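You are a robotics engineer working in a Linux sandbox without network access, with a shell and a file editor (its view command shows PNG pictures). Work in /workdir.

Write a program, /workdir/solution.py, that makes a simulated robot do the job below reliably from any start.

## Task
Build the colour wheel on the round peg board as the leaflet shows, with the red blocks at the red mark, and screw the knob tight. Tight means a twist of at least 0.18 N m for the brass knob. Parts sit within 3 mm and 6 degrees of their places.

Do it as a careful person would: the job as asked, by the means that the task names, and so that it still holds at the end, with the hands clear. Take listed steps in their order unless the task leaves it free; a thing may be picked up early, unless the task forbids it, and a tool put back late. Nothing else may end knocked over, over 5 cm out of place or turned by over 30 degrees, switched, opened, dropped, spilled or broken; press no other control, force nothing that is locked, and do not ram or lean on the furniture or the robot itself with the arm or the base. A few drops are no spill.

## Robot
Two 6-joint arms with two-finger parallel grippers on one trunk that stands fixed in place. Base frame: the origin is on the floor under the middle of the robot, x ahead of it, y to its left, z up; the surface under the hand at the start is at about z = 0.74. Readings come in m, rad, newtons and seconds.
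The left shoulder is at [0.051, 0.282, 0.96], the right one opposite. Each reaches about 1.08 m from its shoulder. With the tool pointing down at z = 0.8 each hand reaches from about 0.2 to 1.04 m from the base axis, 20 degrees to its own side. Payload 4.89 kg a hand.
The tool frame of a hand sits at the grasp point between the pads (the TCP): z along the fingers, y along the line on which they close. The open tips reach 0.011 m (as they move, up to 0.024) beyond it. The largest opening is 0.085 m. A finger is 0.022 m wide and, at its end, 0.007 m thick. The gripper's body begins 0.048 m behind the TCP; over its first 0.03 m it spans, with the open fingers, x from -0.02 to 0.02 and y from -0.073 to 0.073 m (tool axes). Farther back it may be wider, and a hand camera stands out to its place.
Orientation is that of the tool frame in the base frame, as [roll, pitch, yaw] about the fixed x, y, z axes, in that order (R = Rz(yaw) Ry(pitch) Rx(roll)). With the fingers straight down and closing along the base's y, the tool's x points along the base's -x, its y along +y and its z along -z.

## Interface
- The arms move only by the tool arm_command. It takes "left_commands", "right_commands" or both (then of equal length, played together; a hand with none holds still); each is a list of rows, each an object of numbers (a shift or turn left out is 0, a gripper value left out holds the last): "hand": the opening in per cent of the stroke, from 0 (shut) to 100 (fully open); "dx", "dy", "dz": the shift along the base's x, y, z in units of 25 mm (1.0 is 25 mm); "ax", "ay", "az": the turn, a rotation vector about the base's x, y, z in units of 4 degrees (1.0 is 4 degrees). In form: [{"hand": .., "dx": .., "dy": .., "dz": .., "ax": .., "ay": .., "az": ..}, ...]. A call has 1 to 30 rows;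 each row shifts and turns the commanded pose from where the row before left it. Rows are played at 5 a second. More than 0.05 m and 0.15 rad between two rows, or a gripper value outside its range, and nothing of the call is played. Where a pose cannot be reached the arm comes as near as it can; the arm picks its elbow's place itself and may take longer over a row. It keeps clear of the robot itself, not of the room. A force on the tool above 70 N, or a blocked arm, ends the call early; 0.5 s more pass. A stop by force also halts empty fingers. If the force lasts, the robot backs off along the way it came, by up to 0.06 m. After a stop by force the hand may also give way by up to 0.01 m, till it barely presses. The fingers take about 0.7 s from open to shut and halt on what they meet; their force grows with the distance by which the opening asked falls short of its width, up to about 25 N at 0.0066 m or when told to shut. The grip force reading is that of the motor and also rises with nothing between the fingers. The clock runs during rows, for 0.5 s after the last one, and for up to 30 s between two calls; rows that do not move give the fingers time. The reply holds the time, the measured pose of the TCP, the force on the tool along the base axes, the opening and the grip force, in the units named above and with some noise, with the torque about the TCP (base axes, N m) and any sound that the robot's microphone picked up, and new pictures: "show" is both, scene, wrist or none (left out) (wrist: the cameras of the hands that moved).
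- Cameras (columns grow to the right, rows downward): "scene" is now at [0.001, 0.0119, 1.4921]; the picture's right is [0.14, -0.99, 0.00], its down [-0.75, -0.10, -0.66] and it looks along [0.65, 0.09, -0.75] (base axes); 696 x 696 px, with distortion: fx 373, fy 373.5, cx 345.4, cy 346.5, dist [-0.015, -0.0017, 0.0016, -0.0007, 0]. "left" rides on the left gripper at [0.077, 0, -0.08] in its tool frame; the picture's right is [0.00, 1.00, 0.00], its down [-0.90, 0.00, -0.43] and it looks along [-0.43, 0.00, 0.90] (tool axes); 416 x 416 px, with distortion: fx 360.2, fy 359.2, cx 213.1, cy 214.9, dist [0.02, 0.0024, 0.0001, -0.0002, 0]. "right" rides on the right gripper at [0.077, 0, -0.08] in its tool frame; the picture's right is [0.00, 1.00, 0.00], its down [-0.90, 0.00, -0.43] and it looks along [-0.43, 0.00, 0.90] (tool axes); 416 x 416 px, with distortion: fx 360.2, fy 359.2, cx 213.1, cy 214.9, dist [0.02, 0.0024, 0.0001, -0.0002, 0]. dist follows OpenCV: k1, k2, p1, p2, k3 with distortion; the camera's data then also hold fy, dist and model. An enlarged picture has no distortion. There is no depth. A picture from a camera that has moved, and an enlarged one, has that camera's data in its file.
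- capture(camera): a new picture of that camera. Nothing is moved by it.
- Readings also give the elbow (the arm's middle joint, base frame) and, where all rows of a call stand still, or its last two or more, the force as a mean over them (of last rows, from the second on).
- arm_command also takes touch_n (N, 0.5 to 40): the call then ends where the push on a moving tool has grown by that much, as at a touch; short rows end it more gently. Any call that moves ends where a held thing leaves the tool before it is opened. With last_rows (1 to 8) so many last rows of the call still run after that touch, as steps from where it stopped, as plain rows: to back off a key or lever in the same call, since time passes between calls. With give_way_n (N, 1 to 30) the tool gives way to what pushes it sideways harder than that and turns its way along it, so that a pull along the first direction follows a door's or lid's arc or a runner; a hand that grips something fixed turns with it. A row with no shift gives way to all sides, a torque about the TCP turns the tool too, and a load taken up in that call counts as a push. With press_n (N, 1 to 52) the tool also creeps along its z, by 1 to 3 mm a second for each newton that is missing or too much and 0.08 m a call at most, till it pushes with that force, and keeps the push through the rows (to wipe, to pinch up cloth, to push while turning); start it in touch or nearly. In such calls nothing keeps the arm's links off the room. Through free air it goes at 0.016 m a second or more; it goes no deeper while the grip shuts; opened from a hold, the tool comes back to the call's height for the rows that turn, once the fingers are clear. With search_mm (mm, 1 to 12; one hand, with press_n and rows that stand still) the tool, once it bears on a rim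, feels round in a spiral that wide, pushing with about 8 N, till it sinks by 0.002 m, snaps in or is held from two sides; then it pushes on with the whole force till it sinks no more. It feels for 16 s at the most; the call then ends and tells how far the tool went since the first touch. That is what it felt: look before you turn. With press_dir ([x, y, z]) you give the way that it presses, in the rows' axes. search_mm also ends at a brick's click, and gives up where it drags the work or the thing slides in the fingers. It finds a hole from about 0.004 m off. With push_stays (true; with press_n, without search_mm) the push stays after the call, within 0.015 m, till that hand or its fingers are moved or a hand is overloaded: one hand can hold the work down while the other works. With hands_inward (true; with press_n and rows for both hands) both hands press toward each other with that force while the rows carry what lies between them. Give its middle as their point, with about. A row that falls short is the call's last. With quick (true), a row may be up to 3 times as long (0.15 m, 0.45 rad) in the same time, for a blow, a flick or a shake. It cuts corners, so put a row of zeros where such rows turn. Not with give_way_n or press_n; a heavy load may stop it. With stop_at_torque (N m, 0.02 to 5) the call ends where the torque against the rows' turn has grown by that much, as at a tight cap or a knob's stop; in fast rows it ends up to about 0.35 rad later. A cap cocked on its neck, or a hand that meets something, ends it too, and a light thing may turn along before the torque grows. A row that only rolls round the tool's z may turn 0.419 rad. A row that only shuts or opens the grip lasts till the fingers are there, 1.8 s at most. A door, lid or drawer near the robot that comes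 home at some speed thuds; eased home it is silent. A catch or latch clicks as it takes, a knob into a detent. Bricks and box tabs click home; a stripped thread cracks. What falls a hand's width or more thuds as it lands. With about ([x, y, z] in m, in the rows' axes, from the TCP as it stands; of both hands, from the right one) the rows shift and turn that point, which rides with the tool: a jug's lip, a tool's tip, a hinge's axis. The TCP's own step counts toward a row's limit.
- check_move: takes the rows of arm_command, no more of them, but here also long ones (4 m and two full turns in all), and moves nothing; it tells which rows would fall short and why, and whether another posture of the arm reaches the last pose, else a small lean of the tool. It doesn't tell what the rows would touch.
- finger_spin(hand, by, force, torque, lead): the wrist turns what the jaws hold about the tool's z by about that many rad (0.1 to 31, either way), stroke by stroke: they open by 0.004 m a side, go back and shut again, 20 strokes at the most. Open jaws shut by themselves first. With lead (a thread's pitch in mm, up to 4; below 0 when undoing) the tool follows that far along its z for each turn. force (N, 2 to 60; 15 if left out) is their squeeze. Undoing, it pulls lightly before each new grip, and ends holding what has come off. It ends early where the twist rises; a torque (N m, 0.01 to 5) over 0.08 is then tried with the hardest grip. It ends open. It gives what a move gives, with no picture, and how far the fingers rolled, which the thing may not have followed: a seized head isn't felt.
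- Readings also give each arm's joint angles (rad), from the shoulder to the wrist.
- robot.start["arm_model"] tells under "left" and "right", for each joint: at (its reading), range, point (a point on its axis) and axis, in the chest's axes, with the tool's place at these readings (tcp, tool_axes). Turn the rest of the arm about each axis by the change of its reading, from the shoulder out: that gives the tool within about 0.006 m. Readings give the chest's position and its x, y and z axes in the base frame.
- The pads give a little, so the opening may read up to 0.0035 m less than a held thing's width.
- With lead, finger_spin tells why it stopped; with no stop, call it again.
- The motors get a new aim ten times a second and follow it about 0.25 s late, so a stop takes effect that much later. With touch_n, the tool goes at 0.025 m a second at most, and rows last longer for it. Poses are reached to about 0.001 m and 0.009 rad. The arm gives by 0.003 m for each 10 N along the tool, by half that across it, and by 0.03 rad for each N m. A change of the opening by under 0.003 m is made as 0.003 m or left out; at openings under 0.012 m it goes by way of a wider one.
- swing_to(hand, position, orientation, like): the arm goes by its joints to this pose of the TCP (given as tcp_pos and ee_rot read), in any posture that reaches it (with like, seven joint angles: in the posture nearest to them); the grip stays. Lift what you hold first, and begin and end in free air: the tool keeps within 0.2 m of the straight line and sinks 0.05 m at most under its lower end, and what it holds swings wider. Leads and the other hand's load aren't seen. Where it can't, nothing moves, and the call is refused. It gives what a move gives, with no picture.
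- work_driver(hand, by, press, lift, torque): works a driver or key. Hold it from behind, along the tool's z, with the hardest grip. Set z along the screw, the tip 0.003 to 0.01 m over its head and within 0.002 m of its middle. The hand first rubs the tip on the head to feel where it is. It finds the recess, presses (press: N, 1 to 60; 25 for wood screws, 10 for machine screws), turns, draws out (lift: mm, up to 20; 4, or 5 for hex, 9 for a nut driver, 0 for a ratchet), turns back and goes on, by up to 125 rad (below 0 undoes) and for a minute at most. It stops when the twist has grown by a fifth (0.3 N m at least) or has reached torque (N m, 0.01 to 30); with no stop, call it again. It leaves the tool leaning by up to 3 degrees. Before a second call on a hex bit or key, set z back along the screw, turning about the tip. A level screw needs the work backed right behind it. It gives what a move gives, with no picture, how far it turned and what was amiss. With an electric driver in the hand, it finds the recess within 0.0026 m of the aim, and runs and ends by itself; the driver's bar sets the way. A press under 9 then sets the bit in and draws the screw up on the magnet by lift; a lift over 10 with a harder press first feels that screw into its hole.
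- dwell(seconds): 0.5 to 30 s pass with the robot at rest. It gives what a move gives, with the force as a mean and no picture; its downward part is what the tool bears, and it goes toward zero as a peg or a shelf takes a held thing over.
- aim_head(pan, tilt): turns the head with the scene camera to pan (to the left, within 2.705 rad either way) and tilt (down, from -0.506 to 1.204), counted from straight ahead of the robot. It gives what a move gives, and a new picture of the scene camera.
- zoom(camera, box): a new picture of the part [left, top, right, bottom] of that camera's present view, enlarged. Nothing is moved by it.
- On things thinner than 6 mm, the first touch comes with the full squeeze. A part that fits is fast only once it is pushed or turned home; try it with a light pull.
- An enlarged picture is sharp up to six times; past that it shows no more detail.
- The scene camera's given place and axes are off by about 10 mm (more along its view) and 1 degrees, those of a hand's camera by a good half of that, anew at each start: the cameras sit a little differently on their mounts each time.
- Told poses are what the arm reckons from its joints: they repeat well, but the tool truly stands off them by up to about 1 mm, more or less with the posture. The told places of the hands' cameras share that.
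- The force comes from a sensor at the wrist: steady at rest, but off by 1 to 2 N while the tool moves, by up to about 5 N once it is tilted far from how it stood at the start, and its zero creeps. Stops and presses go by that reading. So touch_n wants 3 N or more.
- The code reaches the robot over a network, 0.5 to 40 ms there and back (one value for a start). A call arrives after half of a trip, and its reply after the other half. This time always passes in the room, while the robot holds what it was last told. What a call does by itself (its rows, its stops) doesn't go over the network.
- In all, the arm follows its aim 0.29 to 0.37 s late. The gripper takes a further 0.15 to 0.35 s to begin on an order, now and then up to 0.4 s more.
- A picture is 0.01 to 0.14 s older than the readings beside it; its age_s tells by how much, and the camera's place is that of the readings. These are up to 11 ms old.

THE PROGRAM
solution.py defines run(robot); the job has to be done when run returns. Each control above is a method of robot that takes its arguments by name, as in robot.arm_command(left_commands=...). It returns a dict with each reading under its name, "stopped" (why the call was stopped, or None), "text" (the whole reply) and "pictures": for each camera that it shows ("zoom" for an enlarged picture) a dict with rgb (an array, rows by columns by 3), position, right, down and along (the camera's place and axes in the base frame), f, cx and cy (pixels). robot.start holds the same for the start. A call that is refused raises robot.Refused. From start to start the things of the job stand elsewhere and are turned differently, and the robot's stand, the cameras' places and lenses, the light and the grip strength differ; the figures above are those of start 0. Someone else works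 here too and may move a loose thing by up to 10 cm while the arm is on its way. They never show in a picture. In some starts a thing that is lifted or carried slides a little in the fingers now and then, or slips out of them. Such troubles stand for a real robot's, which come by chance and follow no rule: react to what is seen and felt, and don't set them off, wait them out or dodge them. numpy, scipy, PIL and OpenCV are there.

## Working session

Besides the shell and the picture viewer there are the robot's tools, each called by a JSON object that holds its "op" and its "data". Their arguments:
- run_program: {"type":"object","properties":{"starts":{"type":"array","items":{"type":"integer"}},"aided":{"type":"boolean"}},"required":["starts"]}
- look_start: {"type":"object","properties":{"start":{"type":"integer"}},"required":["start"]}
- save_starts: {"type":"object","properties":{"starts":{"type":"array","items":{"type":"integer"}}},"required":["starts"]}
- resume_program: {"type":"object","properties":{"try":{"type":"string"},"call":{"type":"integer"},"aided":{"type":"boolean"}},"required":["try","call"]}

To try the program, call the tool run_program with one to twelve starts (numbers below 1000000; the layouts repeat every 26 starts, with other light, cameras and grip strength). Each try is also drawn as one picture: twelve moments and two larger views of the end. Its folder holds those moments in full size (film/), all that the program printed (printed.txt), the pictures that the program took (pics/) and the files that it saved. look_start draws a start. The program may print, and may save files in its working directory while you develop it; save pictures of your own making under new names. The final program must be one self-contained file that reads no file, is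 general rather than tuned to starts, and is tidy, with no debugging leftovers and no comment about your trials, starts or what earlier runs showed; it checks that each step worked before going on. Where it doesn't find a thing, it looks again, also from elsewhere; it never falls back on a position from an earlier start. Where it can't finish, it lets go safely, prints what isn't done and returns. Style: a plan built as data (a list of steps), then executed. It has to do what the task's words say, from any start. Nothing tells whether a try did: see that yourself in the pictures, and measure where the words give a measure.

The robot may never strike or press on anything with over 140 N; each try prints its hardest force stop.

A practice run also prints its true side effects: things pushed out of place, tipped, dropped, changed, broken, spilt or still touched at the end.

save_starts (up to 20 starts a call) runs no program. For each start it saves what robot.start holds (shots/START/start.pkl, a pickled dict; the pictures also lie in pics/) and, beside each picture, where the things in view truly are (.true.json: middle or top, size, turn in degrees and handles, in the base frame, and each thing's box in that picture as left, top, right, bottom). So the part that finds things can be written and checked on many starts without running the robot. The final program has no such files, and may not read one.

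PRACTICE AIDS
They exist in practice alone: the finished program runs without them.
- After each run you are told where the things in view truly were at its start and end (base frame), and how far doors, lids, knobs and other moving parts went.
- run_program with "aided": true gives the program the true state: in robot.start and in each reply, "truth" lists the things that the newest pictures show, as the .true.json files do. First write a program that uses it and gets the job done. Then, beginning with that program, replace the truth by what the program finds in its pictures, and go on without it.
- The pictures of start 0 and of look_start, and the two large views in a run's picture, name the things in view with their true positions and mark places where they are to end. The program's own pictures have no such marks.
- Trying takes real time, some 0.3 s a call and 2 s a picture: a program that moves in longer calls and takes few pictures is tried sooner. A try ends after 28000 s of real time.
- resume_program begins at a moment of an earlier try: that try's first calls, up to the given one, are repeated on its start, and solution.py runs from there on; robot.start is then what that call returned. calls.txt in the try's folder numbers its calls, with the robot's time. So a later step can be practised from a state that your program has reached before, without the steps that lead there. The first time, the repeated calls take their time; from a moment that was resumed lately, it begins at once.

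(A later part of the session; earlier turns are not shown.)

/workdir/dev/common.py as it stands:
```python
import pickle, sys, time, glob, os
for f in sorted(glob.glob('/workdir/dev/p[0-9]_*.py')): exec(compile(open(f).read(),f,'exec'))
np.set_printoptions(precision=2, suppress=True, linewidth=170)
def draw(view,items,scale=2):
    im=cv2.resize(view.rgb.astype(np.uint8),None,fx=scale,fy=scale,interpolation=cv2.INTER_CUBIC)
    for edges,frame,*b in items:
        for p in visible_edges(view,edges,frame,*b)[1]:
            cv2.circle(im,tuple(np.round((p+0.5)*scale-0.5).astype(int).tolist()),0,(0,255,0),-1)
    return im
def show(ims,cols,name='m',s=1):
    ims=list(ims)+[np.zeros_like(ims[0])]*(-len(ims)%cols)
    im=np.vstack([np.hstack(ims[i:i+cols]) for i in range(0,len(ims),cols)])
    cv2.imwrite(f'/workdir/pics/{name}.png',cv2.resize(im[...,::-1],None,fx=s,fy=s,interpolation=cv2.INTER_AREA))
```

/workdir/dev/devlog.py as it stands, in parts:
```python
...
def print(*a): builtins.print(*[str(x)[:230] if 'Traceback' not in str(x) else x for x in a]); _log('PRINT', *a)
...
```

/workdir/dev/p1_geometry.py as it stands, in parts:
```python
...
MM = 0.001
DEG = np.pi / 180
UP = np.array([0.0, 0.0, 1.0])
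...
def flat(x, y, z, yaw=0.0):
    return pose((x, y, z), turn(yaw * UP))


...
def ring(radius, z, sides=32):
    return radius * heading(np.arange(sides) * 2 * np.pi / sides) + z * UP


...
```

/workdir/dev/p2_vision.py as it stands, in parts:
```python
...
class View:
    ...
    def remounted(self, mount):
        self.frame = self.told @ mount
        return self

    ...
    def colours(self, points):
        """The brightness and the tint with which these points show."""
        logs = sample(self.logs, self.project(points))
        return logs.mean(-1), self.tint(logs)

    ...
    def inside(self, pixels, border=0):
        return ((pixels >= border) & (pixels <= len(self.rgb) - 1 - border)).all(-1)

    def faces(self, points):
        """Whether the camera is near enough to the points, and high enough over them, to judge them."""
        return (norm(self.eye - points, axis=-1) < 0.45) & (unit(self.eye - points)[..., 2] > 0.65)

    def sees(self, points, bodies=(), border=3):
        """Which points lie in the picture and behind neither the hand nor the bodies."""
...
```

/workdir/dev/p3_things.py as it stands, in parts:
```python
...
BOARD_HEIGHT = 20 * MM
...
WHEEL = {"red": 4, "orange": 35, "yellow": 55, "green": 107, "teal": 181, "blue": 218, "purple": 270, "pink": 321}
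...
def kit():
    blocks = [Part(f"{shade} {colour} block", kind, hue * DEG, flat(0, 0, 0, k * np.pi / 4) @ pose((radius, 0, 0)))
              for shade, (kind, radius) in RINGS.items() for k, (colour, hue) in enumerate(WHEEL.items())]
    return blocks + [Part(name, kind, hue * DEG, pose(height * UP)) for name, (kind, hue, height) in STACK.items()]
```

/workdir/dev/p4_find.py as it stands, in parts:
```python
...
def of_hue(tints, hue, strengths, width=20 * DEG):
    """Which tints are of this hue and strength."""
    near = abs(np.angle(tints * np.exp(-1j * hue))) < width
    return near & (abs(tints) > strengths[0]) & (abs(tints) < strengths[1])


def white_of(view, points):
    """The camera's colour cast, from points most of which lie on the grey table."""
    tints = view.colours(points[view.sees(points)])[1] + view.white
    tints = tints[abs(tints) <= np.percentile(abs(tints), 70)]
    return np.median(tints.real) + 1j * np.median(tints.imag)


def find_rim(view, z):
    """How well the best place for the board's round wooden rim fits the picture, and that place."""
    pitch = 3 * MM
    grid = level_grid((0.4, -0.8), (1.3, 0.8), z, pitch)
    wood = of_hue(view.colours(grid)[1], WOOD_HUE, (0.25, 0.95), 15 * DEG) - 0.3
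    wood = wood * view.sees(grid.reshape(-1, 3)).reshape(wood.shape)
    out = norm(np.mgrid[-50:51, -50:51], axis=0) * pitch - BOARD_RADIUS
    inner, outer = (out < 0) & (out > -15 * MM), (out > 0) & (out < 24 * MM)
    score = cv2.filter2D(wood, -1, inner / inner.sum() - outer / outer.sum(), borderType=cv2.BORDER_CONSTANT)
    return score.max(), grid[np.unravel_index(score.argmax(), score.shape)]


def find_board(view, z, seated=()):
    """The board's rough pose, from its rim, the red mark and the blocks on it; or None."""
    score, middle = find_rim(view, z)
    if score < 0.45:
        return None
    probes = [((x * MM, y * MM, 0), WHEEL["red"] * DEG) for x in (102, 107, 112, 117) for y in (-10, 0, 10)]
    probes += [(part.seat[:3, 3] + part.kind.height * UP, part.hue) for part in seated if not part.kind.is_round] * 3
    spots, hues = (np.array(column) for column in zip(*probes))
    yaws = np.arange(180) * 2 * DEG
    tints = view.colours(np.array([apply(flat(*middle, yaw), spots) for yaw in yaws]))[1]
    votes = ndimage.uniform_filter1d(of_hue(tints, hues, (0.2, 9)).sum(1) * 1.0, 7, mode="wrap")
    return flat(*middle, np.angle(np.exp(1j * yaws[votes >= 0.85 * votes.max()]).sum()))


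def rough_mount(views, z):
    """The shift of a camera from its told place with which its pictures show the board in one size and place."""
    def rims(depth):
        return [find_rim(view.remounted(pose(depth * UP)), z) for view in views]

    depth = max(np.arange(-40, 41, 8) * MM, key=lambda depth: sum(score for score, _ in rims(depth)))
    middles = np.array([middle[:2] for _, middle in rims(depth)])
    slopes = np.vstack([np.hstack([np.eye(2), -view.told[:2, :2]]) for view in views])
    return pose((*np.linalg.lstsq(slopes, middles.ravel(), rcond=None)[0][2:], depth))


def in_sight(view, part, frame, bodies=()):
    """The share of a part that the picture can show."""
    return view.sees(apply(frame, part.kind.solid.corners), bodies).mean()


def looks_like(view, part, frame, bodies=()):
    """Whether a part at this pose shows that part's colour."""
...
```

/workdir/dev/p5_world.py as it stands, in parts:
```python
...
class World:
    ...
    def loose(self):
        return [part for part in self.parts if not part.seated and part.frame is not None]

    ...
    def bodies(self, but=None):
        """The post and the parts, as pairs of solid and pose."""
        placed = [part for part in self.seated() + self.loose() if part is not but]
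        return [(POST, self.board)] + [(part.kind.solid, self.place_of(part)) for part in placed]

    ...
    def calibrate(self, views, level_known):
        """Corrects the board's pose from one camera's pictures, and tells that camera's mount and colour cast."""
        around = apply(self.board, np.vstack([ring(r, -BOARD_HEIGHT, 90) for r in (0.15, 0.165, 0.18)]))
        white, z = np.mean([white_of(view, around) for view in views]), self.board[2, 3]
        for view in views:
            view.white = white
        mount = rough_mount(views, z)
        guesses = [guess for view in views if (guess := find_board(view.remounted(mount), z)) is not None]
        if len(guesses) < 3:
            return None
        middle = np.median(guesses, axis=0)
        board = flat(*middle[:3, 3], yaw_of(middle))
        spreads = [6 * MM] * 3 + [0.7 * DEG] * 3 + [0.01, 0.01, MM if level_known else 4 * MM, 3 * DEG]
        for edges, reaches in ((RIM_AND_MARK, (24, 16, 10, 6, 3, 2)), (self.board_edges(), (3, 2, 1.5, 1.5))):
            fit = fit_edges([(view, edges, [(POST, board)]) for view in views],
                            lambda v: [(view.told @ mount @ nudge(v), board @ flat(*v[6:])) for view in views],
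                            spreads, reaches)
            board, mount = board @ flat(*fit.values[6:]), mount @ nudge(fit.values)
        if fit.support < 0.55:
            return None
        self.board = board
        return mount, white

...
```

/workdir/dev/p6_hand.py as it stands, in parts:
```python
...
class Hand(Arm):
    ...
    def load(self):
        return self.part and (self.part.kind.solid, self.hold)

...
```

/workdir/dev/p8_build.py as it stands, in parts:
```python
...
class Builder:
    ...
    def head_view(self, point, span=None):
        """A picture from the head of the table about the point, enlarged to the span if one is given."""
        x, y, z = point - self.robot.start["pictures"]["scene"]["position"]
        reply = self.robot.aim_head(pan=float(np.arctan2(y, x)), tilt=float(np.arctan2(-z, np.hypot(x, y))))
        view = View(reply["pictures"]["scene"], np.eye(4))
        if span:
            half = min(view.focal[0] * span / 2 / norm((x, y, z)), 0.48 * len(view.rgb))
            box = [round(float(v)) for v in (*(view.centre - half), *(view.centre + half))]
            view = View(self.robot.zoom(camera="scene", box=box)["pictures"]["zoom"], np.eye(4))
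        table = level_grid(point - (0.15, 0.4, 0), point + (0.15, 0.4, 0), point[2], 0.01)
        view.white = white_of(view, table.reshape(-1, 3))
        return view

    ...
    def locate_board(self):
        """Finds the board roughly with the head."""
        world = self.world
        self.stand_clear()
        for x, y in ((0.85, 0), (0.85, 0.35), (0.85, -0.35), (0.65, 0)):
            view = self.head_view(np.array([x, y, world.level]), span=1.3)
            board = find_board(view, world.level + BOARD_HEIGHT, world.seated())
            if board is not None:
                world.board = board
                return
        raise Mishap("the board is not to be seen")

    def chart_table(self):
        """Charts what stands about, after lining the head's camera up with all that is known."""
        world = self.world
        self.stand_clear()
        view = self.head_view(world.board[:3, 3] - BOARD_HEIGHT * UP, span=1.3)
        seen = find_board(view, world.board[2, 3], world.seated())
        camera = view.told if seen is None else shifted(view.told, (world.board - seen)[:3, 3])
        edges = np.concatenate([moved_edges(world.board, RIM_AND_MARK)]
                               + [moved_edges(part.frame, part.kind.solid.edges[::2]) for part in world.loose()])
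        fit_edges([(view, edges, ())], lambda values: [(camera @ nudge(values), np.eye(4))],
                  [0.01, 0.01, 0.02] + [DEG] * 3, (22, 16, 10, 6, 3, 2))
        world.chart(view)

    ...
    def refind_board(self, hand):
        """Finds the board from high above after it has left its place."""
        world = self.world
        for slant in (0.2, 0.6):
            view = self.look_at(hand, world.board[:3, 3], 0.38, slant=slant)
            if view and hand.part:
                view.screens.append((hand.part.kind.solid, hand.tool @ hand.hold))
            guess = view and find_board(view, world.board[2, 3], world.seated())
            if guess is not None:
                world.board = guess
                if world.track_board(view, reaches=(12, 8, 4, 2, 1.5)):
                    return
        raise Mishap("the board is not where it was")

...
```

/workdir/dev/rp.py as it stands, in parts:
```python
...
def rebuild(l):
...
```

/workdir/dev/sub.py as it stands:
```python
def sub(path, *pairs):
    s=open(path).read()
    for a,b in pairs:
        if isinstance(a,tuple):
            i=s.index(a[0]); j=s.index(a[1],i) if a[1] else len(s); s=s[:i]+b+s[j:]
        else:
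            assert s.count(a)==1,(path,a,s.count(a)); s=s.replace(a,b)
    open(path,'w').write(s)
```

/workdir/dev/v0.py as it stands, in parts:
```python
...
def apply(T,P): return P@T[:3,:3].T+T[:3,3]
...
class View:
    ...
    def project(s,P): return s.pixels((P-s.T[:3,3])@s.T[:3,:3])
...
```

```bash
cd /workdir/dev && python3 - <<'E'
from sub import sub
sub('p4_find.py',(("def white_of(view, points):","def find_rim"),'''def white_of(views, points):
    """A camera's colour cast, from points most of which lie on the grey table."""
    tints = np.concatenate([view.colours(points)[1][view.sees(points)] + view.white for view in views])
    tints = tints[abs(tints) <= np.percentile(abs(tints), 70)]
    return np.median(tints.real) + 1j * np.median(tints.imag)


'''),
(("def find_board(view, z, seated=()):","def rough_mount"),'''def find_board(views, z, seated=()):
    """The board's rough pose, from its rim, the red mark and the blocks on it; or None."""
    probes = [((x * MM, y * MM, 0), WHEEL["red"] * DEG) for x in (102, 107, 112, 117) for y in (-10, 0, 10)]
    probes += [(part.seat[:3, 3] + part.kind.height * UP, part.hue) for part in seated if not part.kind.is_round] * 3
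    spots, hues = (np.array(column) for column in zip(*probes))
    yaws = np.arange(180) * 2 * DEG
    middles, votes = [], np.zeros(len(yaws))
    for view in views:
        score, middle = find_rim(view, z)
        if score > 0.45:
            points = np.array([apply(flat(*middle, yaw), spots) for yaw in yaws])
            votes += (of_hue(view.colours(points)[1], hues, (0.2, 9)) & view.inside(view.project(points))).sum(1)
            middles.append(middle)
    if not middles:
        return None
    votes = ndimage.uniform_filter1d(votes, 7, mode="wrap")
    return flat(*np.median(middles, axis=0), np.angle(np.exp(1j * yaws[votes >= 0.85 * votes.max()]).sum()))


'''))
sub('p5_world.py',(("        around = apply(self.board, np.vstack","        spreads = [6 * MM] * 3"),'''        around = apply(self.board, np.vstack([ring(r, -BOARD_HEIGHT, 90) for r in (0.15, 0.165, 0.18)]))
        white, z = white_of(views, around), self.board[2, 3]
        for view in views:
            view.white = white
        mount = rough_mount(views, z)
        board = find_board([view.remounted(mount) for view in views], z)
        if board is None:
            return None
'''))
sub('p8_build.py',("white_of(view, table","white_of([view], table"),("find_board(view, world.level","find_board([view], world.level"),
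("seen = find_board(view,","seen = find_board([view],"),("guess = view and find_board(view,","guess = view and find_board([view],"))
E
cat > g2.py <<'E'
"""calibration replay and colour statistics: g2.py k n [prefix]"""
from b12 import *
import collections
R=[d.split('/')[-1] for d in sorted(glob.glob('/workdir/runs/'+(sys.argv[3] if len(sys.argv)>3 else '')+'*')) if glob.glob(d+'/views0.pkl') and 'CAL left' in open(d+'/log.txt').read()]
out={}
for run in R[int(sys.argv[1])::int(sys.argv[2])]:
    L=load(run); W={}; txt=''
    for side in ('left','right'):
        Ls=[l for l in L if l['cam']==side][:7]; V=[rebuild(l)[1] for l in Ls]; w=rebuild(Ls[0])[0]
        r=w.calibrate(V,side=='right'); m,wh=L[-1]['snap']['hands'][side=='right'][:2]
        W[side]=r[1] if r else wh
        txt+=' %s white %s (was %s) dmount %.1f'%(side[0],np.round(W[side],2),np.round(wh,2),1e3*norm((r[0]-m)[:3,3])) if r else ' FAIL'
    print(run,txt,flush=True); S=collections.defaultdict(list)
    for l in L[:160]:
        if l['cam']=='scene' or l['snap']['origin'] is None: continue
        w,v,held=rebuild(l); v.white=W[l['cam']]
        if held: continue
        for p in w.loose():
            b=w.bodies(p); mid=p.middle(p.frame)
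            if not v.faces(mid) or in_sight(v,p,p.frame,b)<.8: continue
            inner=mid+.7*(apply(p.frame,p.kind.solid.skin[::3])-mid); inner=inner[v.sees(inner,b)]
            light,t=v.colours(inner); around=v.colours(mid+ring(p.kind.solid.radius+20*MM,0))[0]
            S[p.name].append((np.median(np.angle(t*np.exp(-1j*p.hue)))/DEG,np.median(abs(t)),np.exp(np.percentile(light,65)-np.median(around)),looks_like(v,p,p.frame,b)))
    out[run]=dict(S)
pickle.dump(out,open('/tmp/col%s.pkl'%sys.argv[1],'wb'))
E
cat > g3.py <<'E'
from common import *
out={**pickle.load(open('/tmp/col0.pkl','rb')),**pickle.load(open('/tmp/col1.pkl','rb'))}
for p in kit():
    A=[np.array(S[p.name],float) for S in out.values() if p.name in S]; M=np.array([np.median(a,0) for a in A]); X=np.vstack(A)
    print('%-18s'%p.name,'hue run-medians %+.0f..%+.0f all %+.0f..%+.0f'%(M[:,0].min(),M[:,0].max(),*np.percentile(X[:,0],(2,98))) if not p.kind.is_bored else 'shade %.2f..%.2f all %.2f..%.2f'%(M[:,2].min(),M[:,2].max(),*np.percentile(X[:,2],(2,98))),'| str %.2f..%.2f all %.2f..%.2f'%(M[:,1].min(),M[:,1].max(),*np.percentile(X[:,1],(2,98))),'| like %.2f worst run %.2f'%(X[:,3].mean(),min(a[:,3].mean() for a in A)))
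E
./par.sh g2.py; python3 g3.py
```

```text
022_start28  l white (0.04+0.05j) (was (0.09+0.09j)) dmount 0.0 r white (0.01+0.03j) (was (0.01+0.03j)) dmount 0.0
022_start32  l white (0.04+0.01j) (was (0.05+0.02j)) dmount 0.0 r white (-0.03-0j) (was (-0.03-0j)) dmount 0.0
026_start34  l white (0.13+0.09j) (was (0.14+0.1j)) dmount 0.0 r white (0.1+0.08j) (was (0.11+0.08j)) dmount 0.0
026_start36  l white (-0.02+0j) (was (-0.01+0.02j)) dmount 0.0 r white (-0+0.02j) (was 0.02j) dmount 0.0
028_start52  l white (0.07+0.03j) (was (0.07+0.03j)) dmount 0.0 r white (0.03+0.04j) (was (0.04+0.05j)) dmount 0.0
028_start55  l white (0.1+0.07j) (was (0.1+0.07j)) dmount 0.0 r white (0.11+0.09j) (was (0.12+0.09j)) dmount 0.0
022_start31  l white (0.07+0.04j) (was (0.07+0.04j)) dmount 0.0 r white (0.08+0.04j) (was (0.09+0.05j)) dmount 0.0
022_start33  l white (0.03+0.02j) (was (0.05+0.03j)) dmount 0.0 r white (-0+0.01j) (was 0.01j) dmount 0.0
026_start35  l white (0.09+0.06j) (was (0.12+0.09j)) dmount 0.0 r white (0.09+0.05j) (was (0.1+0.06j)) dmount 0.0
026_start37  l white (-0+0.03j) (was 0.03j) dmount 0.0 r white (0.08+0.06j) (was (0.08+0.07j)) dmount 0.0
028_start53  l white (0.05+0.03j) (was (0.05+0.03j)) dmount 1.2 r white (-0+0.02j) (was 0.03j) dmount 0.0
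028_start57  l white (0.08+0.09j) (was (0.14+0.13j)) dmount 0.0 r white (0.05+0.04j) (was (0.06+0.05j)) dmount 0.0
deep red block     hue run-medians -4..-3 all -9..-2 | str 1.14..1.26 all 0.75..1.29 | like 0.97 worst run 0.88
deep orange block  hue run-medians -5..+1 all -11..+3 | str 1.16..1.62 all 0.78..1.68 | like 0.98 worst run 0.90
deep yellow block  hue run-medians +0..+2 all -0..+2 | str 2.00..2.50 all 1.74..2.81 | like 1.00 worst run 1.00
deep green block   hue run-medians +8..+11 all +4..+12 | str 0.71..0.82 all 0.67..0.85 | like 1.00 worst run 1.00
deep teal block    hue run-medians +0..+1 all -0..+3 | str 1.10..1.29 all 0.82..1.31 | like 1.00 worst run 1.00
deep blue block    hue run-medians -1..+1 all -1..+4 | str 1.03..1.14 all 0.85..1.14 | like 1.00 worst run 1.00
deep purple block  hue run-medians -0..+3 all -2..+5 | str 0.69..0.84 all 0.57..0.87 | like 1.00 worst run 1.00
deep pink block    hue run-medians -4..+1 all -4..+7 | str 0.98..1.09 all 0.91..1.10 | like 1.00 worst run 1.00
pale red block     hue run-medians +2..+7 all -1..+10 | str 0.47..0.59 all 0.33..0.62 | like 1.00 worst run 1.00
pale orange block  hue run-medians -2..+0 all -2..+2 | str 0.47..0.54 all 0.42..0.60 | like 1.00 worst run 1.00
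pale yellow block  hue run-medians -3..+0 all -3..+0 | str 0.36..0.46 all 0.31..0.45 | like 1.00 worst run 1.00
pale green block   hue run-medians -8..-0 all -16..+1 | str 0.27..0.31 all 0.23..0.34 | like 0.97 worst run 0.80
pale teal block    hue run-medians -2..+1 all -19..+3 | str 0.36..0.42 all 0.26..0.43 | like 0.99 worst run 0.89
pale blue block    hue run-medians -3..+0 all -3..+2 | str 0.33..0.43 all 0.26..0.43 | like 1.00 worst run 1.00
pale purple block  hue run-medians -2..+2 all -4..+29 | str 0.27..0.33 all 0.20..0.33 | like 0.95 worst run 0.50
pale pink block    hue run-medians -14..+3 all -9..+9 | str 0.21..0.31 all 0.21..0.31 | like 0.96 worst run 0.00
black hub          shade 0.38..0.50 all 0.37..0.48 | str 0.02..0.11 all 0.02..0.10 | like 1.00 worst run 1.00
grey disc          shade 0.91..1.09 all 0.88..1.13 | str 0.03..0.08 all 0.03..0.09 | like 1.00 worst run 1.00
white disc         shade 1.45..1.57 all 1.28..1.58 | str 0.01..0.02 all 0.01..0.04 | like 0.97 worst run 0.83
brass knob         hue run-medians +0..+1 all +0..+1 | str 1.33..1.49 all 1.21..1.50 | like 1.00 worst run 1.00
```

```bash
cd /workdir; ls; ls dev; wc -l dev/p*.py; cat dev/mk.sh; cat dev/par.sh
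```

```text
dev
lay.py
pics
runs
shots
solution.py
start0
a1.py
a2.py
a3.py
a4.py
a5.py
a6.py
b1.py
b10.py
b11.py
b12.py
b13.py
b14.py
b2.py
b3.py
b4.py
b5.py
b6.py
b7.py
b8.py
b9.py
c1.py
c2.py
c3.py
c4.py
c5.py
c6.py
c7.py
cal0cal.pkl
cal0calz.pkl
cal2cal.pkl
cal2calz.pkl
cal5cal.pkl
cal5calz.pkl
cal8cal.pkl
cal8calz.pkl
calr0.pkl
common.py
d1.py
d10.py
d11.py
d2.py
d3.py
d4.py
d5.py
d6.py
d7.py
d8.py
d9.py
devlog.py
e1.py
e2.py
e3.py
e4.py
f0.py
f1.py
f2.py
g1.py
g2.py
g3.py
lib0.py
mk.sh
mkres.py
mont.py
n1.py
old
p1_geometry.py
p2_vision.py
p3_things.py
p4_find.py
p5_world.py
p6_hand.py
p7_plan.py
p8_build.py
par.sh
rp.py
sm.py
sub.py
v0.py
x0.pkl
x_drop.py
x_res.py
x_side.py
x_slip.py
x_well.py
  193 dev/p1_geometry.py
  178 dev/p2_vision.py
   85 dev/p3_things.py
  209 dev/p4_find.py
  209 dev/p5_world.py
  229 dev/p6_hand.py
  348 dev/p7_plan.py
  472 dev/p8_build.py
 1923 total
#!/bin/sh
cd /workdir/dev
if [ "$1" = final ]; then cat p[0-9]_*.py > ../solution.py; else cat p[0-9]_*.py devlog.py $1 > ../solution.py; fi
python3 -m py_compile ../solution.py && wc -l ../solution.py; rm -rf ../__pycache__
#!/bin/sh
export OMP_NUM_THREADS=1 OPENBLAS_NUM_THREADS=1
s=$1; shift
python3 $s 0 2 "$@" > /tmp/a.txt 2>&1 & python3 $s 1 2 "$@" > /tmp/b.txt 2>&1; wait; cat /tmp/a.txt /tmp/b.txt | cut -c1-250
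```

```bash
cd /workdir/dev; cat p1_geometry.py p2_vision.py p3_things.py
```

```text
"""Builds the colour wheel on the round peg board and screws the knob tight.

The left hand builds; the right hand fetches what the left one cannot reach.
Every part is found in the hand cameras' pictures by fitting its outline.
Lengths are in metres and angles in radians; a pose is a 4 x 4 matrix.
"""
from contextlib import suppress
from dataclasses import dataclass
from functools import cache, cached_property
from itertools import product

import cv2
import numpy as np
from numpy.linalg import inv, norm
from scipy import ndimage
from scipy.spatial import ConvexHull, cKDTree
from scipy.spatial.distance import cdist
from scipy.spatial.transform import Rotation

MM = 0.001
DEG = np.pi / 180
UP = np.array([0.0, 0.0, 1.0])


# ---------------------------------------------------------------- geometry

def turn(vector):
    return cv2.Rodrigues(np.asarray(vector, float))[0]


def turns(vectors):
    return Rotation.from_rotvec(vectors).as_matrix()


def rotvec(matrix):
    return Rotation.from_matrix(matrix[:3, :3]).as_rotvec()


def pose(place=(0, 0, 0), axes=None):
    result = np.eye(4)
    result[:3, 3] = place
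    if axes is not None:
        result[:3, :3] = axes
    return result


def flat(x, y, z, yaw=0.0):
    return pose((x, y, z), turn(yaw * UP))


def nudge(change):
    """The pose for a shift and a rotation vector."""
    return pose(change[:3], turn(change[3:6]))


def shifted(frame, shift):
    return pose(shift) @ frame


def raised(frame, height):
    return shifted(frame, height * UP)


def backed(tool, distance):
    """The tool pose drawn back along its fingers."""
    return tool @ pose(-distance * UP)


def apply(frame, points):
    return points @ frame[:3, :3].T + frame[:3, 3]


def apply_each(frames, points):
    return points @ frames[:, :3, :3].transpose(0, 2, 1) + frames[:, None, :3, 3]


def laid(down):
    """The least turn that makes this direction point down."""
    return Rotation.align_vectors([-UP], [down])[0].as_matrix()


def unit(vectors):
    return vectors / np.maximum(norm(vectors, axis=-1, keepdims=True), 1e-12)


def heading(angle):
    return np.stack([np.cos(angle), np.sin(angle), np.zeros_like(angle)], -1)


def yaw_of(frame):
    return np.arctan2(frame[1, 0], frame[0, 0])


def tilt_of(frame):
    return np.arccos(np.clip(frame[2, 2], -1, 1))


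def apart(a, b):
    """The level distance between two poses."""
    return norm(a[:2, 3] - b[:2, 3])


def near_to(points, others, distance):
    """Which points lie within this level distance of one of the others."""
    return cKDTree(others[:, :2]).query(points[:, :2], distance_upper_bound=distance)[0] < distance


class Solid:
    """A convex body. Each row of edges holds a point on an edge, the edge's direction
    and the normals of the two faces that meet there; skin holds points all over it."""

    def __init__(self, corners, pitch=2 * MM):
        self.corners = np.asarray(corners, float)
        hull = ConvexHull(self.corners)
        self.planes = np.unique(hull.equations.round(6) + 0.0, axis=0)
        self.middle = (self.corners.min(0) + self.corners.max(0)) / 2
        self.radius = norm(self.corners - self.middle, axis=1).max()
        normals = hull.equations[:, :3]
        rows = []
        for i, others in enumerate(hull.neighbors):
            for k, j in enumerate(others):
                if i < j and normals[i] @ normals[j] < 0.9999:
                    ends = self.corners[np.delete(hull.simplices[i], k)]
                    rows.append(edge_rows(*ends, normals[i], normals[j], pitch))
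        self.edges = np.concatenate(rows)
        spans = (np.linspace(a, b, 2 + int((b - a) / (4 * pitch)))
                 for a, b in zip(self.corners.min(0), self.corners.max(0)))
        grid = np.stack(np.meshgrid(*spans), -1).reshape(-1, 3)
        self.skin = np.vstack([self.edges[::2, 0], grid[abs(self.distance(grid)) < 0.1 * MM]])

    def distance(self, points):
        """How far the points lie outside; never more than they truly do."""
        return (points @ self.planes[:, :3].T + self.planes[:, 3]).max(-1)

    def hides(self, eye, points, margin=0.0):
        """Which lines of sight from the eye to the points pass through the body."""
        start = self.planes[:, :3] @ eye + self.planes[:, 3] - margin
        rate = (points - eye) @ self.planes[:, :3].T
        share = -start / np.where(abs(rate) < 1e-9, 1e-9, rate)
        enter = np.where(rate <= -1e-9, share, 0).max(1)
        leave = np.where(rate > -1e-9, share, 1).min(1)
        return np.maximum(enter, 0) < np.minimum(leave, 1)

    def falls_on(self, down):
        """The normal of the face that lies under the middle."""
        rates = np.maximum(self.planes[:, :3] @ down, 1e-9)
        return self.planes[np.argmin(-(self.planes @ (*self.middle, 1)) / rates), :3]

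    def posed(self, middles, axes, level):
        """The poses with these middles and axes, lifted where they would sink below the level."""
        frames = np.tile(np.eye(4), (len(axes), 1, 1))
        frames[:, :3, :3] = axes
        frames[:, :3, 3] = middles - axes @ self.middle
        frames[:, 2, 3] = np.maximum(frames[:, 2, 3], level - (axes[:, 2] @ self.corners.T).min(1))
        return frames


def edge_rows(a, b, normal, other_normal, pitch):
    count = max(1, round(norm(b - a) / pitch))
    points = a + np.outer((np.arange(count) + 0.5) / count, b - a)
    return np.array([[p, unit(b - a), normal, other_normal] for p in points])


def moved_edges(frame, edges):
    return edges @ frame[:3, :3].T + np.outer((1, 0, 0, 0), frame[:3, 3])


def painted(corners, pitch=2 * MM):
    """The edge rows of a figure on a level face; its two normals are the same."""
    pairs = zip(corners, np.roll(corners, -1, 0))
    return np.concatenate([edge_rows(a, b, UP, UP, pitch) for a, b in pairs])


def ring(radius, z, sides=32):
    return radius * heading(np.arange(sides) * 2 * np.pi / sides) + z * UP


def lathe(profile, sides=32, pitch=2 * MM):
    """A round body from (radius, height) pairs in mm."""
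    return Solid(np.vstack([ring(r * MM, z * MM, sides) for r, z in profile]), pitch)


def cuboid(low, high):
    """The corners of a box that is given in mm."""
    return np.array([(x, y, z) for x in (low[0], high[0]) for y in (low[1], high[1])
                     for z in (low[2], high[2])]) * MM


def wedge(depth, length, height):
    """An eighth of a ring, in mm. Its x points to the long side, away from the post."""
    short = length - 2 * depth * np.tan(np.pi / 8)
    return Solid(np.array([(x, side * y, z) for x, y in ((depth / 2, length / 2), (-depth / 2, short / 2))
                           for side in (-1, 1) for z in (0, height)]) * MM)


# ---------------------------------------------------------------- pictures

class View:
    """A picture, the place of its camera and the robot's own bodies in front of it."""

    def __init__(self, picture, mount, screens=(), white=0j):
        self.rgb = picture["rgb"].astype(np.float32)
        u, _, v = np.linalg.svd(np.array([picture[k] for k in ("right", "down", "along")]).T)
        self.told = pose(picture["position"], u @ v)
        self.frame = self.told @ mount
        self.focal = np.array([picture["f"], picture.get("fy", picture["f"])])
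        self.centre = np.array([picture["cx"], picture["cy"]])
        self.bend = np.asarray(picture.get("dist", np.zeros(5)), float)
        self.screens = list(screens)
        self.white = white
        logs = np.log(self.rgb + 100)
        self.contrast = 170 * (logs - 0.6 * logs.mean(2, keepdims=True))
        self.logs = np.log(cv2.GaussianBlur(self.rgb, (0, 0), 1.0) + 6)
        slopes = np.diff(cv2.GaussianBlur(self.contrast, (0, 0), 1.0), axis=0)
        self.grain = max(1.0, 3 * np.median(norm(slopes, axis=-1)))

    @property
    def eye(self):
        return self.frame[:3, 3]

    @cached_property
    def uncovered(self):
        """Which pixels the hand leaves free."""
        mask = np.pad(np.ones(np.subtract(self.rgb.shape[:2], 2), np.uint8), 1)
        for solid, frame in self.screens:
            cv2.fillConvexPoly(mask, self.outline(solid, frame), 0)
        return cv2.erode(mask, np.ones((5, 5))) > 0

    def remounted(self, mount):
        self.frame = self.told @ mount
        return self

    def tint(self, logs):
        """Colours as complex numbers: the angle is the hue, the size its strength."""
        return logs @ np.exp(2j * np.pi / 3 * np.arange(3)) - self.white

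    def colours(self, points):
        """The brightness and the tint with which these points show."""
        logs = sample(self.logs, self.project(points))
        return logs.mean(-1), self.tint(logs)

    def outline(self, solid, frame):
        return cv2.convexHull(self.project(apply(frame, solid.corners)).round().astype(np.int32))

    def pixels(self, points):
        """Where points that are given in the camera's frame show in the picture."""
        depth = np.maximum(points[..., 2], 0.01)
        x, y = np.clip(points[..., 0] / depth, -2, 2), np.clip(points[..., 1] / depth, -2, 2)
        k1, k2, p1, p2 = self.bend[:4]
        r = x * x + y * y
        gain = 1 + r * (k1 + r * k2)
        return np.stack([x * gain + 2 * p1 * x * y + p2 * (r + 2 * x * x),
                         y * gain + 2 * p2 * x * y + p1 * (r + 2 * y * y)], -1) * self.focal + self.centre

    def project(self, points):
        return self.pixels(apply(inv(self.frame), points))

    def inside(self, pixels, border=0):
        return ((pixels >= border) & (pixels <= len(self.rgb) - 1 - border)).all(-1)

    def faces(self, points):
        """Whether the camera is near enough to the points, and high enough over them, to judge them."""
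        return (norm(self.eye - points, axis=-1) < 0.45) & (unit(self.eye - points)[..., 2] > 0.65)

    def sees(self, points, bodies=(), border=3):
        """Which points lie in the picture and behind neither the hand nor the bodies."""
        seen = self.inside(self.project(points), border)
        for group, margin in ((self.screens, 2.5 * MM), (bodies, -0.4 * MM)):
            for solid, frame in group:
                back = inv(frame)
                seen[seen] = ~solid.hides(apply(back, self.eye), apply(back, points[seen]), margin)
        return seen


def sample(image, pixels):
    """The image's values between its pixels."""
    rows = pixels.reshape(len(pixels), -1, 2).astype(np.float32)
    values = cv2.remap(image, rows[..., 0], rows[..., 1], cv2.INTER_LINEAR, borderMode=cv2.BORDER_REPLICATE)
    return values.reshape(*pixels.shape[:-1], -1)


def visible_edges(view, edges, frame, bodies=()):
    """The edge points that should show, their pixels and the edges' normals in the picture."""
    sight = unit(apply(inv(frame), view.eye) - edges[:, 0])
    one, other = (edges[:, 2] * sight).sum(1), (edges[:, 3] * sight).sum(1)
    bend = (edges[:, 2] * edges[:, 3]).sum(1)
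    crease = (np.minimum(one, other) > 0.12) & ((bend < 0.8) | (bend > 0.9999))
    edges = edges[((one > 0) != (other > 0)) | crease]
    edges = edges[view.sees(apply(frame, edges[:, 0]), bodies, border=6)]
    pixels = view.project(apply(frame, edges[:, 0]))
    along = unit(view.project(apply(frame, edges[:, 0] + 0.1 * MM * edges[:, 1])) - pixels)
    return edges[:, 0], pixels, along[:, ::-1] * (1, -1)


def nearest_steps(view, pixels, normals, reach):
    """How far along each normal the clearest step in colour lies, and how clear it is."""
    if not len(pixels):
        return np.zeros(0), np.zeros(0)
    offsets = np.arange(-np.ceil(reach) - 1.5, np.ceil(reach) + 1.6, 0.5)
    along = normals[:, ::-1] * (-1, 1)
    grid = (pixels[:, None, None] + offsets[:, None, None] * normals[:, None, None]
            + np.arange(-2, 3)[:, None] * along[:, None, None])
    profile = sample(view.contrast, grid).mean(2)
    slope = norm(profile[:, 4:] + profile[:, 3:-1] - profile[:, 1:-3] - profile[:, :-4], axis=-1) / 3
    before, here, after, offsets = slope[:, :-2], slope[:, 1:-1], slope[:, 2:], offsets[3:-3]
    peaks = here * (here >= before) * (here > after)
    best = np.argmax(np.sqrt(peaks) / (1 + 0.5 * (offsets / reach) ** 2), 1)
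    a, b, c, strength = (values[np.arange(len(best)), best] for values in (before, here, after, peaks))
    return offsets[best] + np.clip(0.25 * (a - c) / np.minimum(a - 2 * b + c, -1e-6), -0.25, 0.25), strength


@dataclass
class Fit:
    values: np.ndarray
    support: float
    count: int
    frame: np.ndarray = None


def fit_edges(scenes, place, spreads, reaches):
    """Adjusts some values until the models' edges lie on those of the pictures.

    A scene is (view, edges, bodies in the way). place(values) gives a camera
    pose and a model pose for each scene. spreads tells how far each value is
    expected to lie from zero, and reaches how far, in pixels, each round looks.
    """
    spreads = np.asarray(spreads, float)
    values = np.zeros(len(spreads))
    for reach in reaches:
        found = []
        for (view, edges, bodies), (camera, frame) in zip(scenes, place(values)):
            view.frame = camera
            points, pixels, normals = visible_edges(view, edges, frame, bodies)
            offsets, strength = nearest_steps(view, pixels, normals, reach)
            found.append((view, points, pixels + offsets[:, None] * normals, normals, strength / view.grain))
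        trust = np.clip(np.concatenate([item[-1] for item in found]) - 0.7, 0, 3) / 3

        def misses(trial):
            return np.concatenate([((view.pixels(apply(inv(camera) @ frame, points)) - pixels) * normals).sum(1)
                                   for (view, points, pixels, normals, _), (camera, frame)
                                   in zip(found, place(trial))])

        miss = misses(values)
        slopes = np.stack([misses(values + step) - miss for step in np.diag(spreads) * 0.01], 1) * 100
        scale, change = max(0.45, reach / 4), np.zeros(len(values))
        for width in (3, 2, 1, 1, 1):
            weights = trust / (1 + ((miss + slopes @ change) / (width * scale)) ** 2) ** 2 / (3 * scale) ** 2
            change = -np.linalg.solve((slopes.T * weights) @ slopes + np.eye(len(values)),
                                      (slopes.T * weights) @ miss + values / spreads)
        values = values + change * spreads
    for (view, _, _), (camera, _) in zip(scenes, place(values)):
        view.frame = camera
    agree = (abs(miss + slopes @ change) < 1.0) & (trust > 0.1)
    return Fit(values, agree.sum() / max(len(agree), 1), int(agree.sum()))


def fit_pose(views, edges, guess, spreads, reaches, bodies=(), pivot=None):
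    """Fits one model's pose. The spreads are for shifts and turns in the pivot's frame, or its own."""
    free = np.flatnonzero(spreads)
    cameras = [view.frame for view in views]
    pivot = guess if pivot is None else pivot

    def moved(values):
        change = np.zeros(6)
        change[free] = values
        return pivot @ nudge(change) @ inv(pivot) @ guess

    fit = fit_edges([(view, edges, bodies) for view in views],
                    lambda values: [(camera, moved(values)) for camera in cameras], np.asarray(spreads)[free], reaches)
    fit.frame = moved(fit.values)
    return fit


# ---------------------------------------------------------------- the kit

TABLE_GUESS = 0.74
BOARD_RADIUS = 120 * MM
BOARD_HEIGHT = 20 * MM
POST_HEIGHT = 80 * MM
THREAD_LENGTH = 7.5 * MM    # how far the knob goes down as it is screwed tight

# The board's frame lies on its top at the post, with x toward the red mark.
BOARD = lathe([(120, -20), (120, -2), (118, 0)], sides=36, pitch=3 * MM)
POST = lathe([(4, 0), (4, 78), (2.8, 80)], sides=12)
PEG = Solid(np.vstack([cuboid((-9, -5, 0), (9, 5, 6.5)), cuboid((-7.5, -3.5, 7), (7.5, 3.5, 8))]))
MARK = np.array([(101, 0, 0), (114, -26, 0), (117, 0, 0), (114, 26, 0)]) * MM
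RIM_AND_MARK = np.concatenate([BOARD.edges[np.isclose(BOARD.edges[:, 0, 2], -2 * MM)], painted(MARK, MM)])
PEG_TOP = PEG.edges[PEG.edges[:, 0, 2] > 6.4 * MM]
WOOD_HUE = 42 * DEG


@dataclass(eq=False)
class Kind:
    """A shape of part; its frame lies in the middle of its underside."""
    solid: Solid
    floor: float            # how near to its underside the fingertips may come
    strengths: tuple        # the range of its colour's strength
    shades: tuple = None    # for a bored part, the range of its brightness against the table's
    is_round: bool = True

    def __post_init__(self):
        self.width, _, self.height = np.ptp(self.solid.corners, axis=0)
        self.top_edges = self.solid.edges[np.isclose(self.solid.edges[:, 0, 2], self.height)]
        self.is_bored = self.shades is not None
        self.flip = nudge((0, 0, self.height, np.pi, 0, 0))
        # The faces on which it can lie, as their normals with the underside first.
        sides = ring(1, 0, 12) if self.is_round else [n for n in self.solid.planes[:, :3] if abs(n[2]) < 0.5]
        self.faces = np.array([-UP, UP, *sides])
        # The middle of the mouth of each socket or bore, and four points around it.
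        mouth = np.vstack([(0, 0, 0), ring(9 * MM, 0, 4) * (1 if self.is_round else 1.4, 1, 0)])
        self.mouths = [(-UP, mouth), (UP, mouth + self.height * UP)][:1 + self.is_bored]


DEEP = Kind(wedge(36, 81.3, 18), 9.5 * MM, strengths=(0.5, 9), is_round=False)
PALE = Kind(wedge(32, 50, 31), 21.5 * MM, strengths=(0.14, 0.72), is_round=False)
HUB = Kind(lathe([(28.5, 0), (28.5, 45.5)]), 34 * MM, strengths=(0, 0.25), shades=(0, 0.7))
GREY = Kind(lathe([(24, 0), (24, 11)]), 2.5 * MM, strengths=(0, 0.25), shades=(0.65, 1.25))
WHITE = Kind(lathe([(19, 0), (19, 11)]), 2.5 * MM, strengths=(0, 0.25), shades=(1.15, 9))
KNOB = Kind(lathe([(12.8, 0), (12.8, 12), (11.8, 15.3), (8.5, 18.2), (3.5, 19.8)], sides=48), 4 * MM,
            strengths=(0.75, 9))

# The leaflet's colours, anticlockwise from the red mark, with their hues in degrees.
WHEEL = {"red": 4, "orange": 35, "yellow": 55, "green": 107, "teal": 181, "blue": 218, "purple": 270, "pink": 321}
RINGS = {"deep": (DEEP, 82 * MM), "pale": (PALE, 46 * MM)}
# What goes on the post, with its hue and with its height over the board when it is put on.
STACK = {"black hub": (HUB, 0, 0), "grey disc": (GREY, 0, 45.5 * MM), "white disc": (WHITE, 0, 56.5 * MM),
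         "brass knob": (KNOB, 49, 68 * MM + THREAD_LENGTH)}


@dataclass(eq=False)
class Part:
    name: str
    kind: Kind
    hue: float
    seat: np.ndarray            # its place in the board's frame
    frame: np.ndarray = None    # where it lies loose, if that is known
    last_seen: np.ndarray = None
    seated: bool = False
    failures: int = 0

    def middle(self, frame):
        return apply(frame, self.kind.solid.middle)

    def strays(self, frame, other):
        """The farthest that one of its corners lies from where it would be at the other pose."""
        corners = self.kind.solid.corners
        return norm(apply(frame, corners) - apply(other, corners), axis=1).max()

    def lose(self, frame):
        self.frame, self.last_seen, self.seated = None, self.middle(frame), False


def kit():
    blocks = [Part(f"{shade} {colour} block", kind, hue * DEG, flat(0, 0, 0, k * np.pi / 4) @ pose((radius, 0, 0)))
              for shade, (kind, radius) in RINGS.items() for k, (colour, hue) in enumerate(WHEEL.items())]
    return blocks + [Part(name, kind, hue * DEG, pose(height * UP)) for name, (kind, hue, height) in STACK.items()]
```

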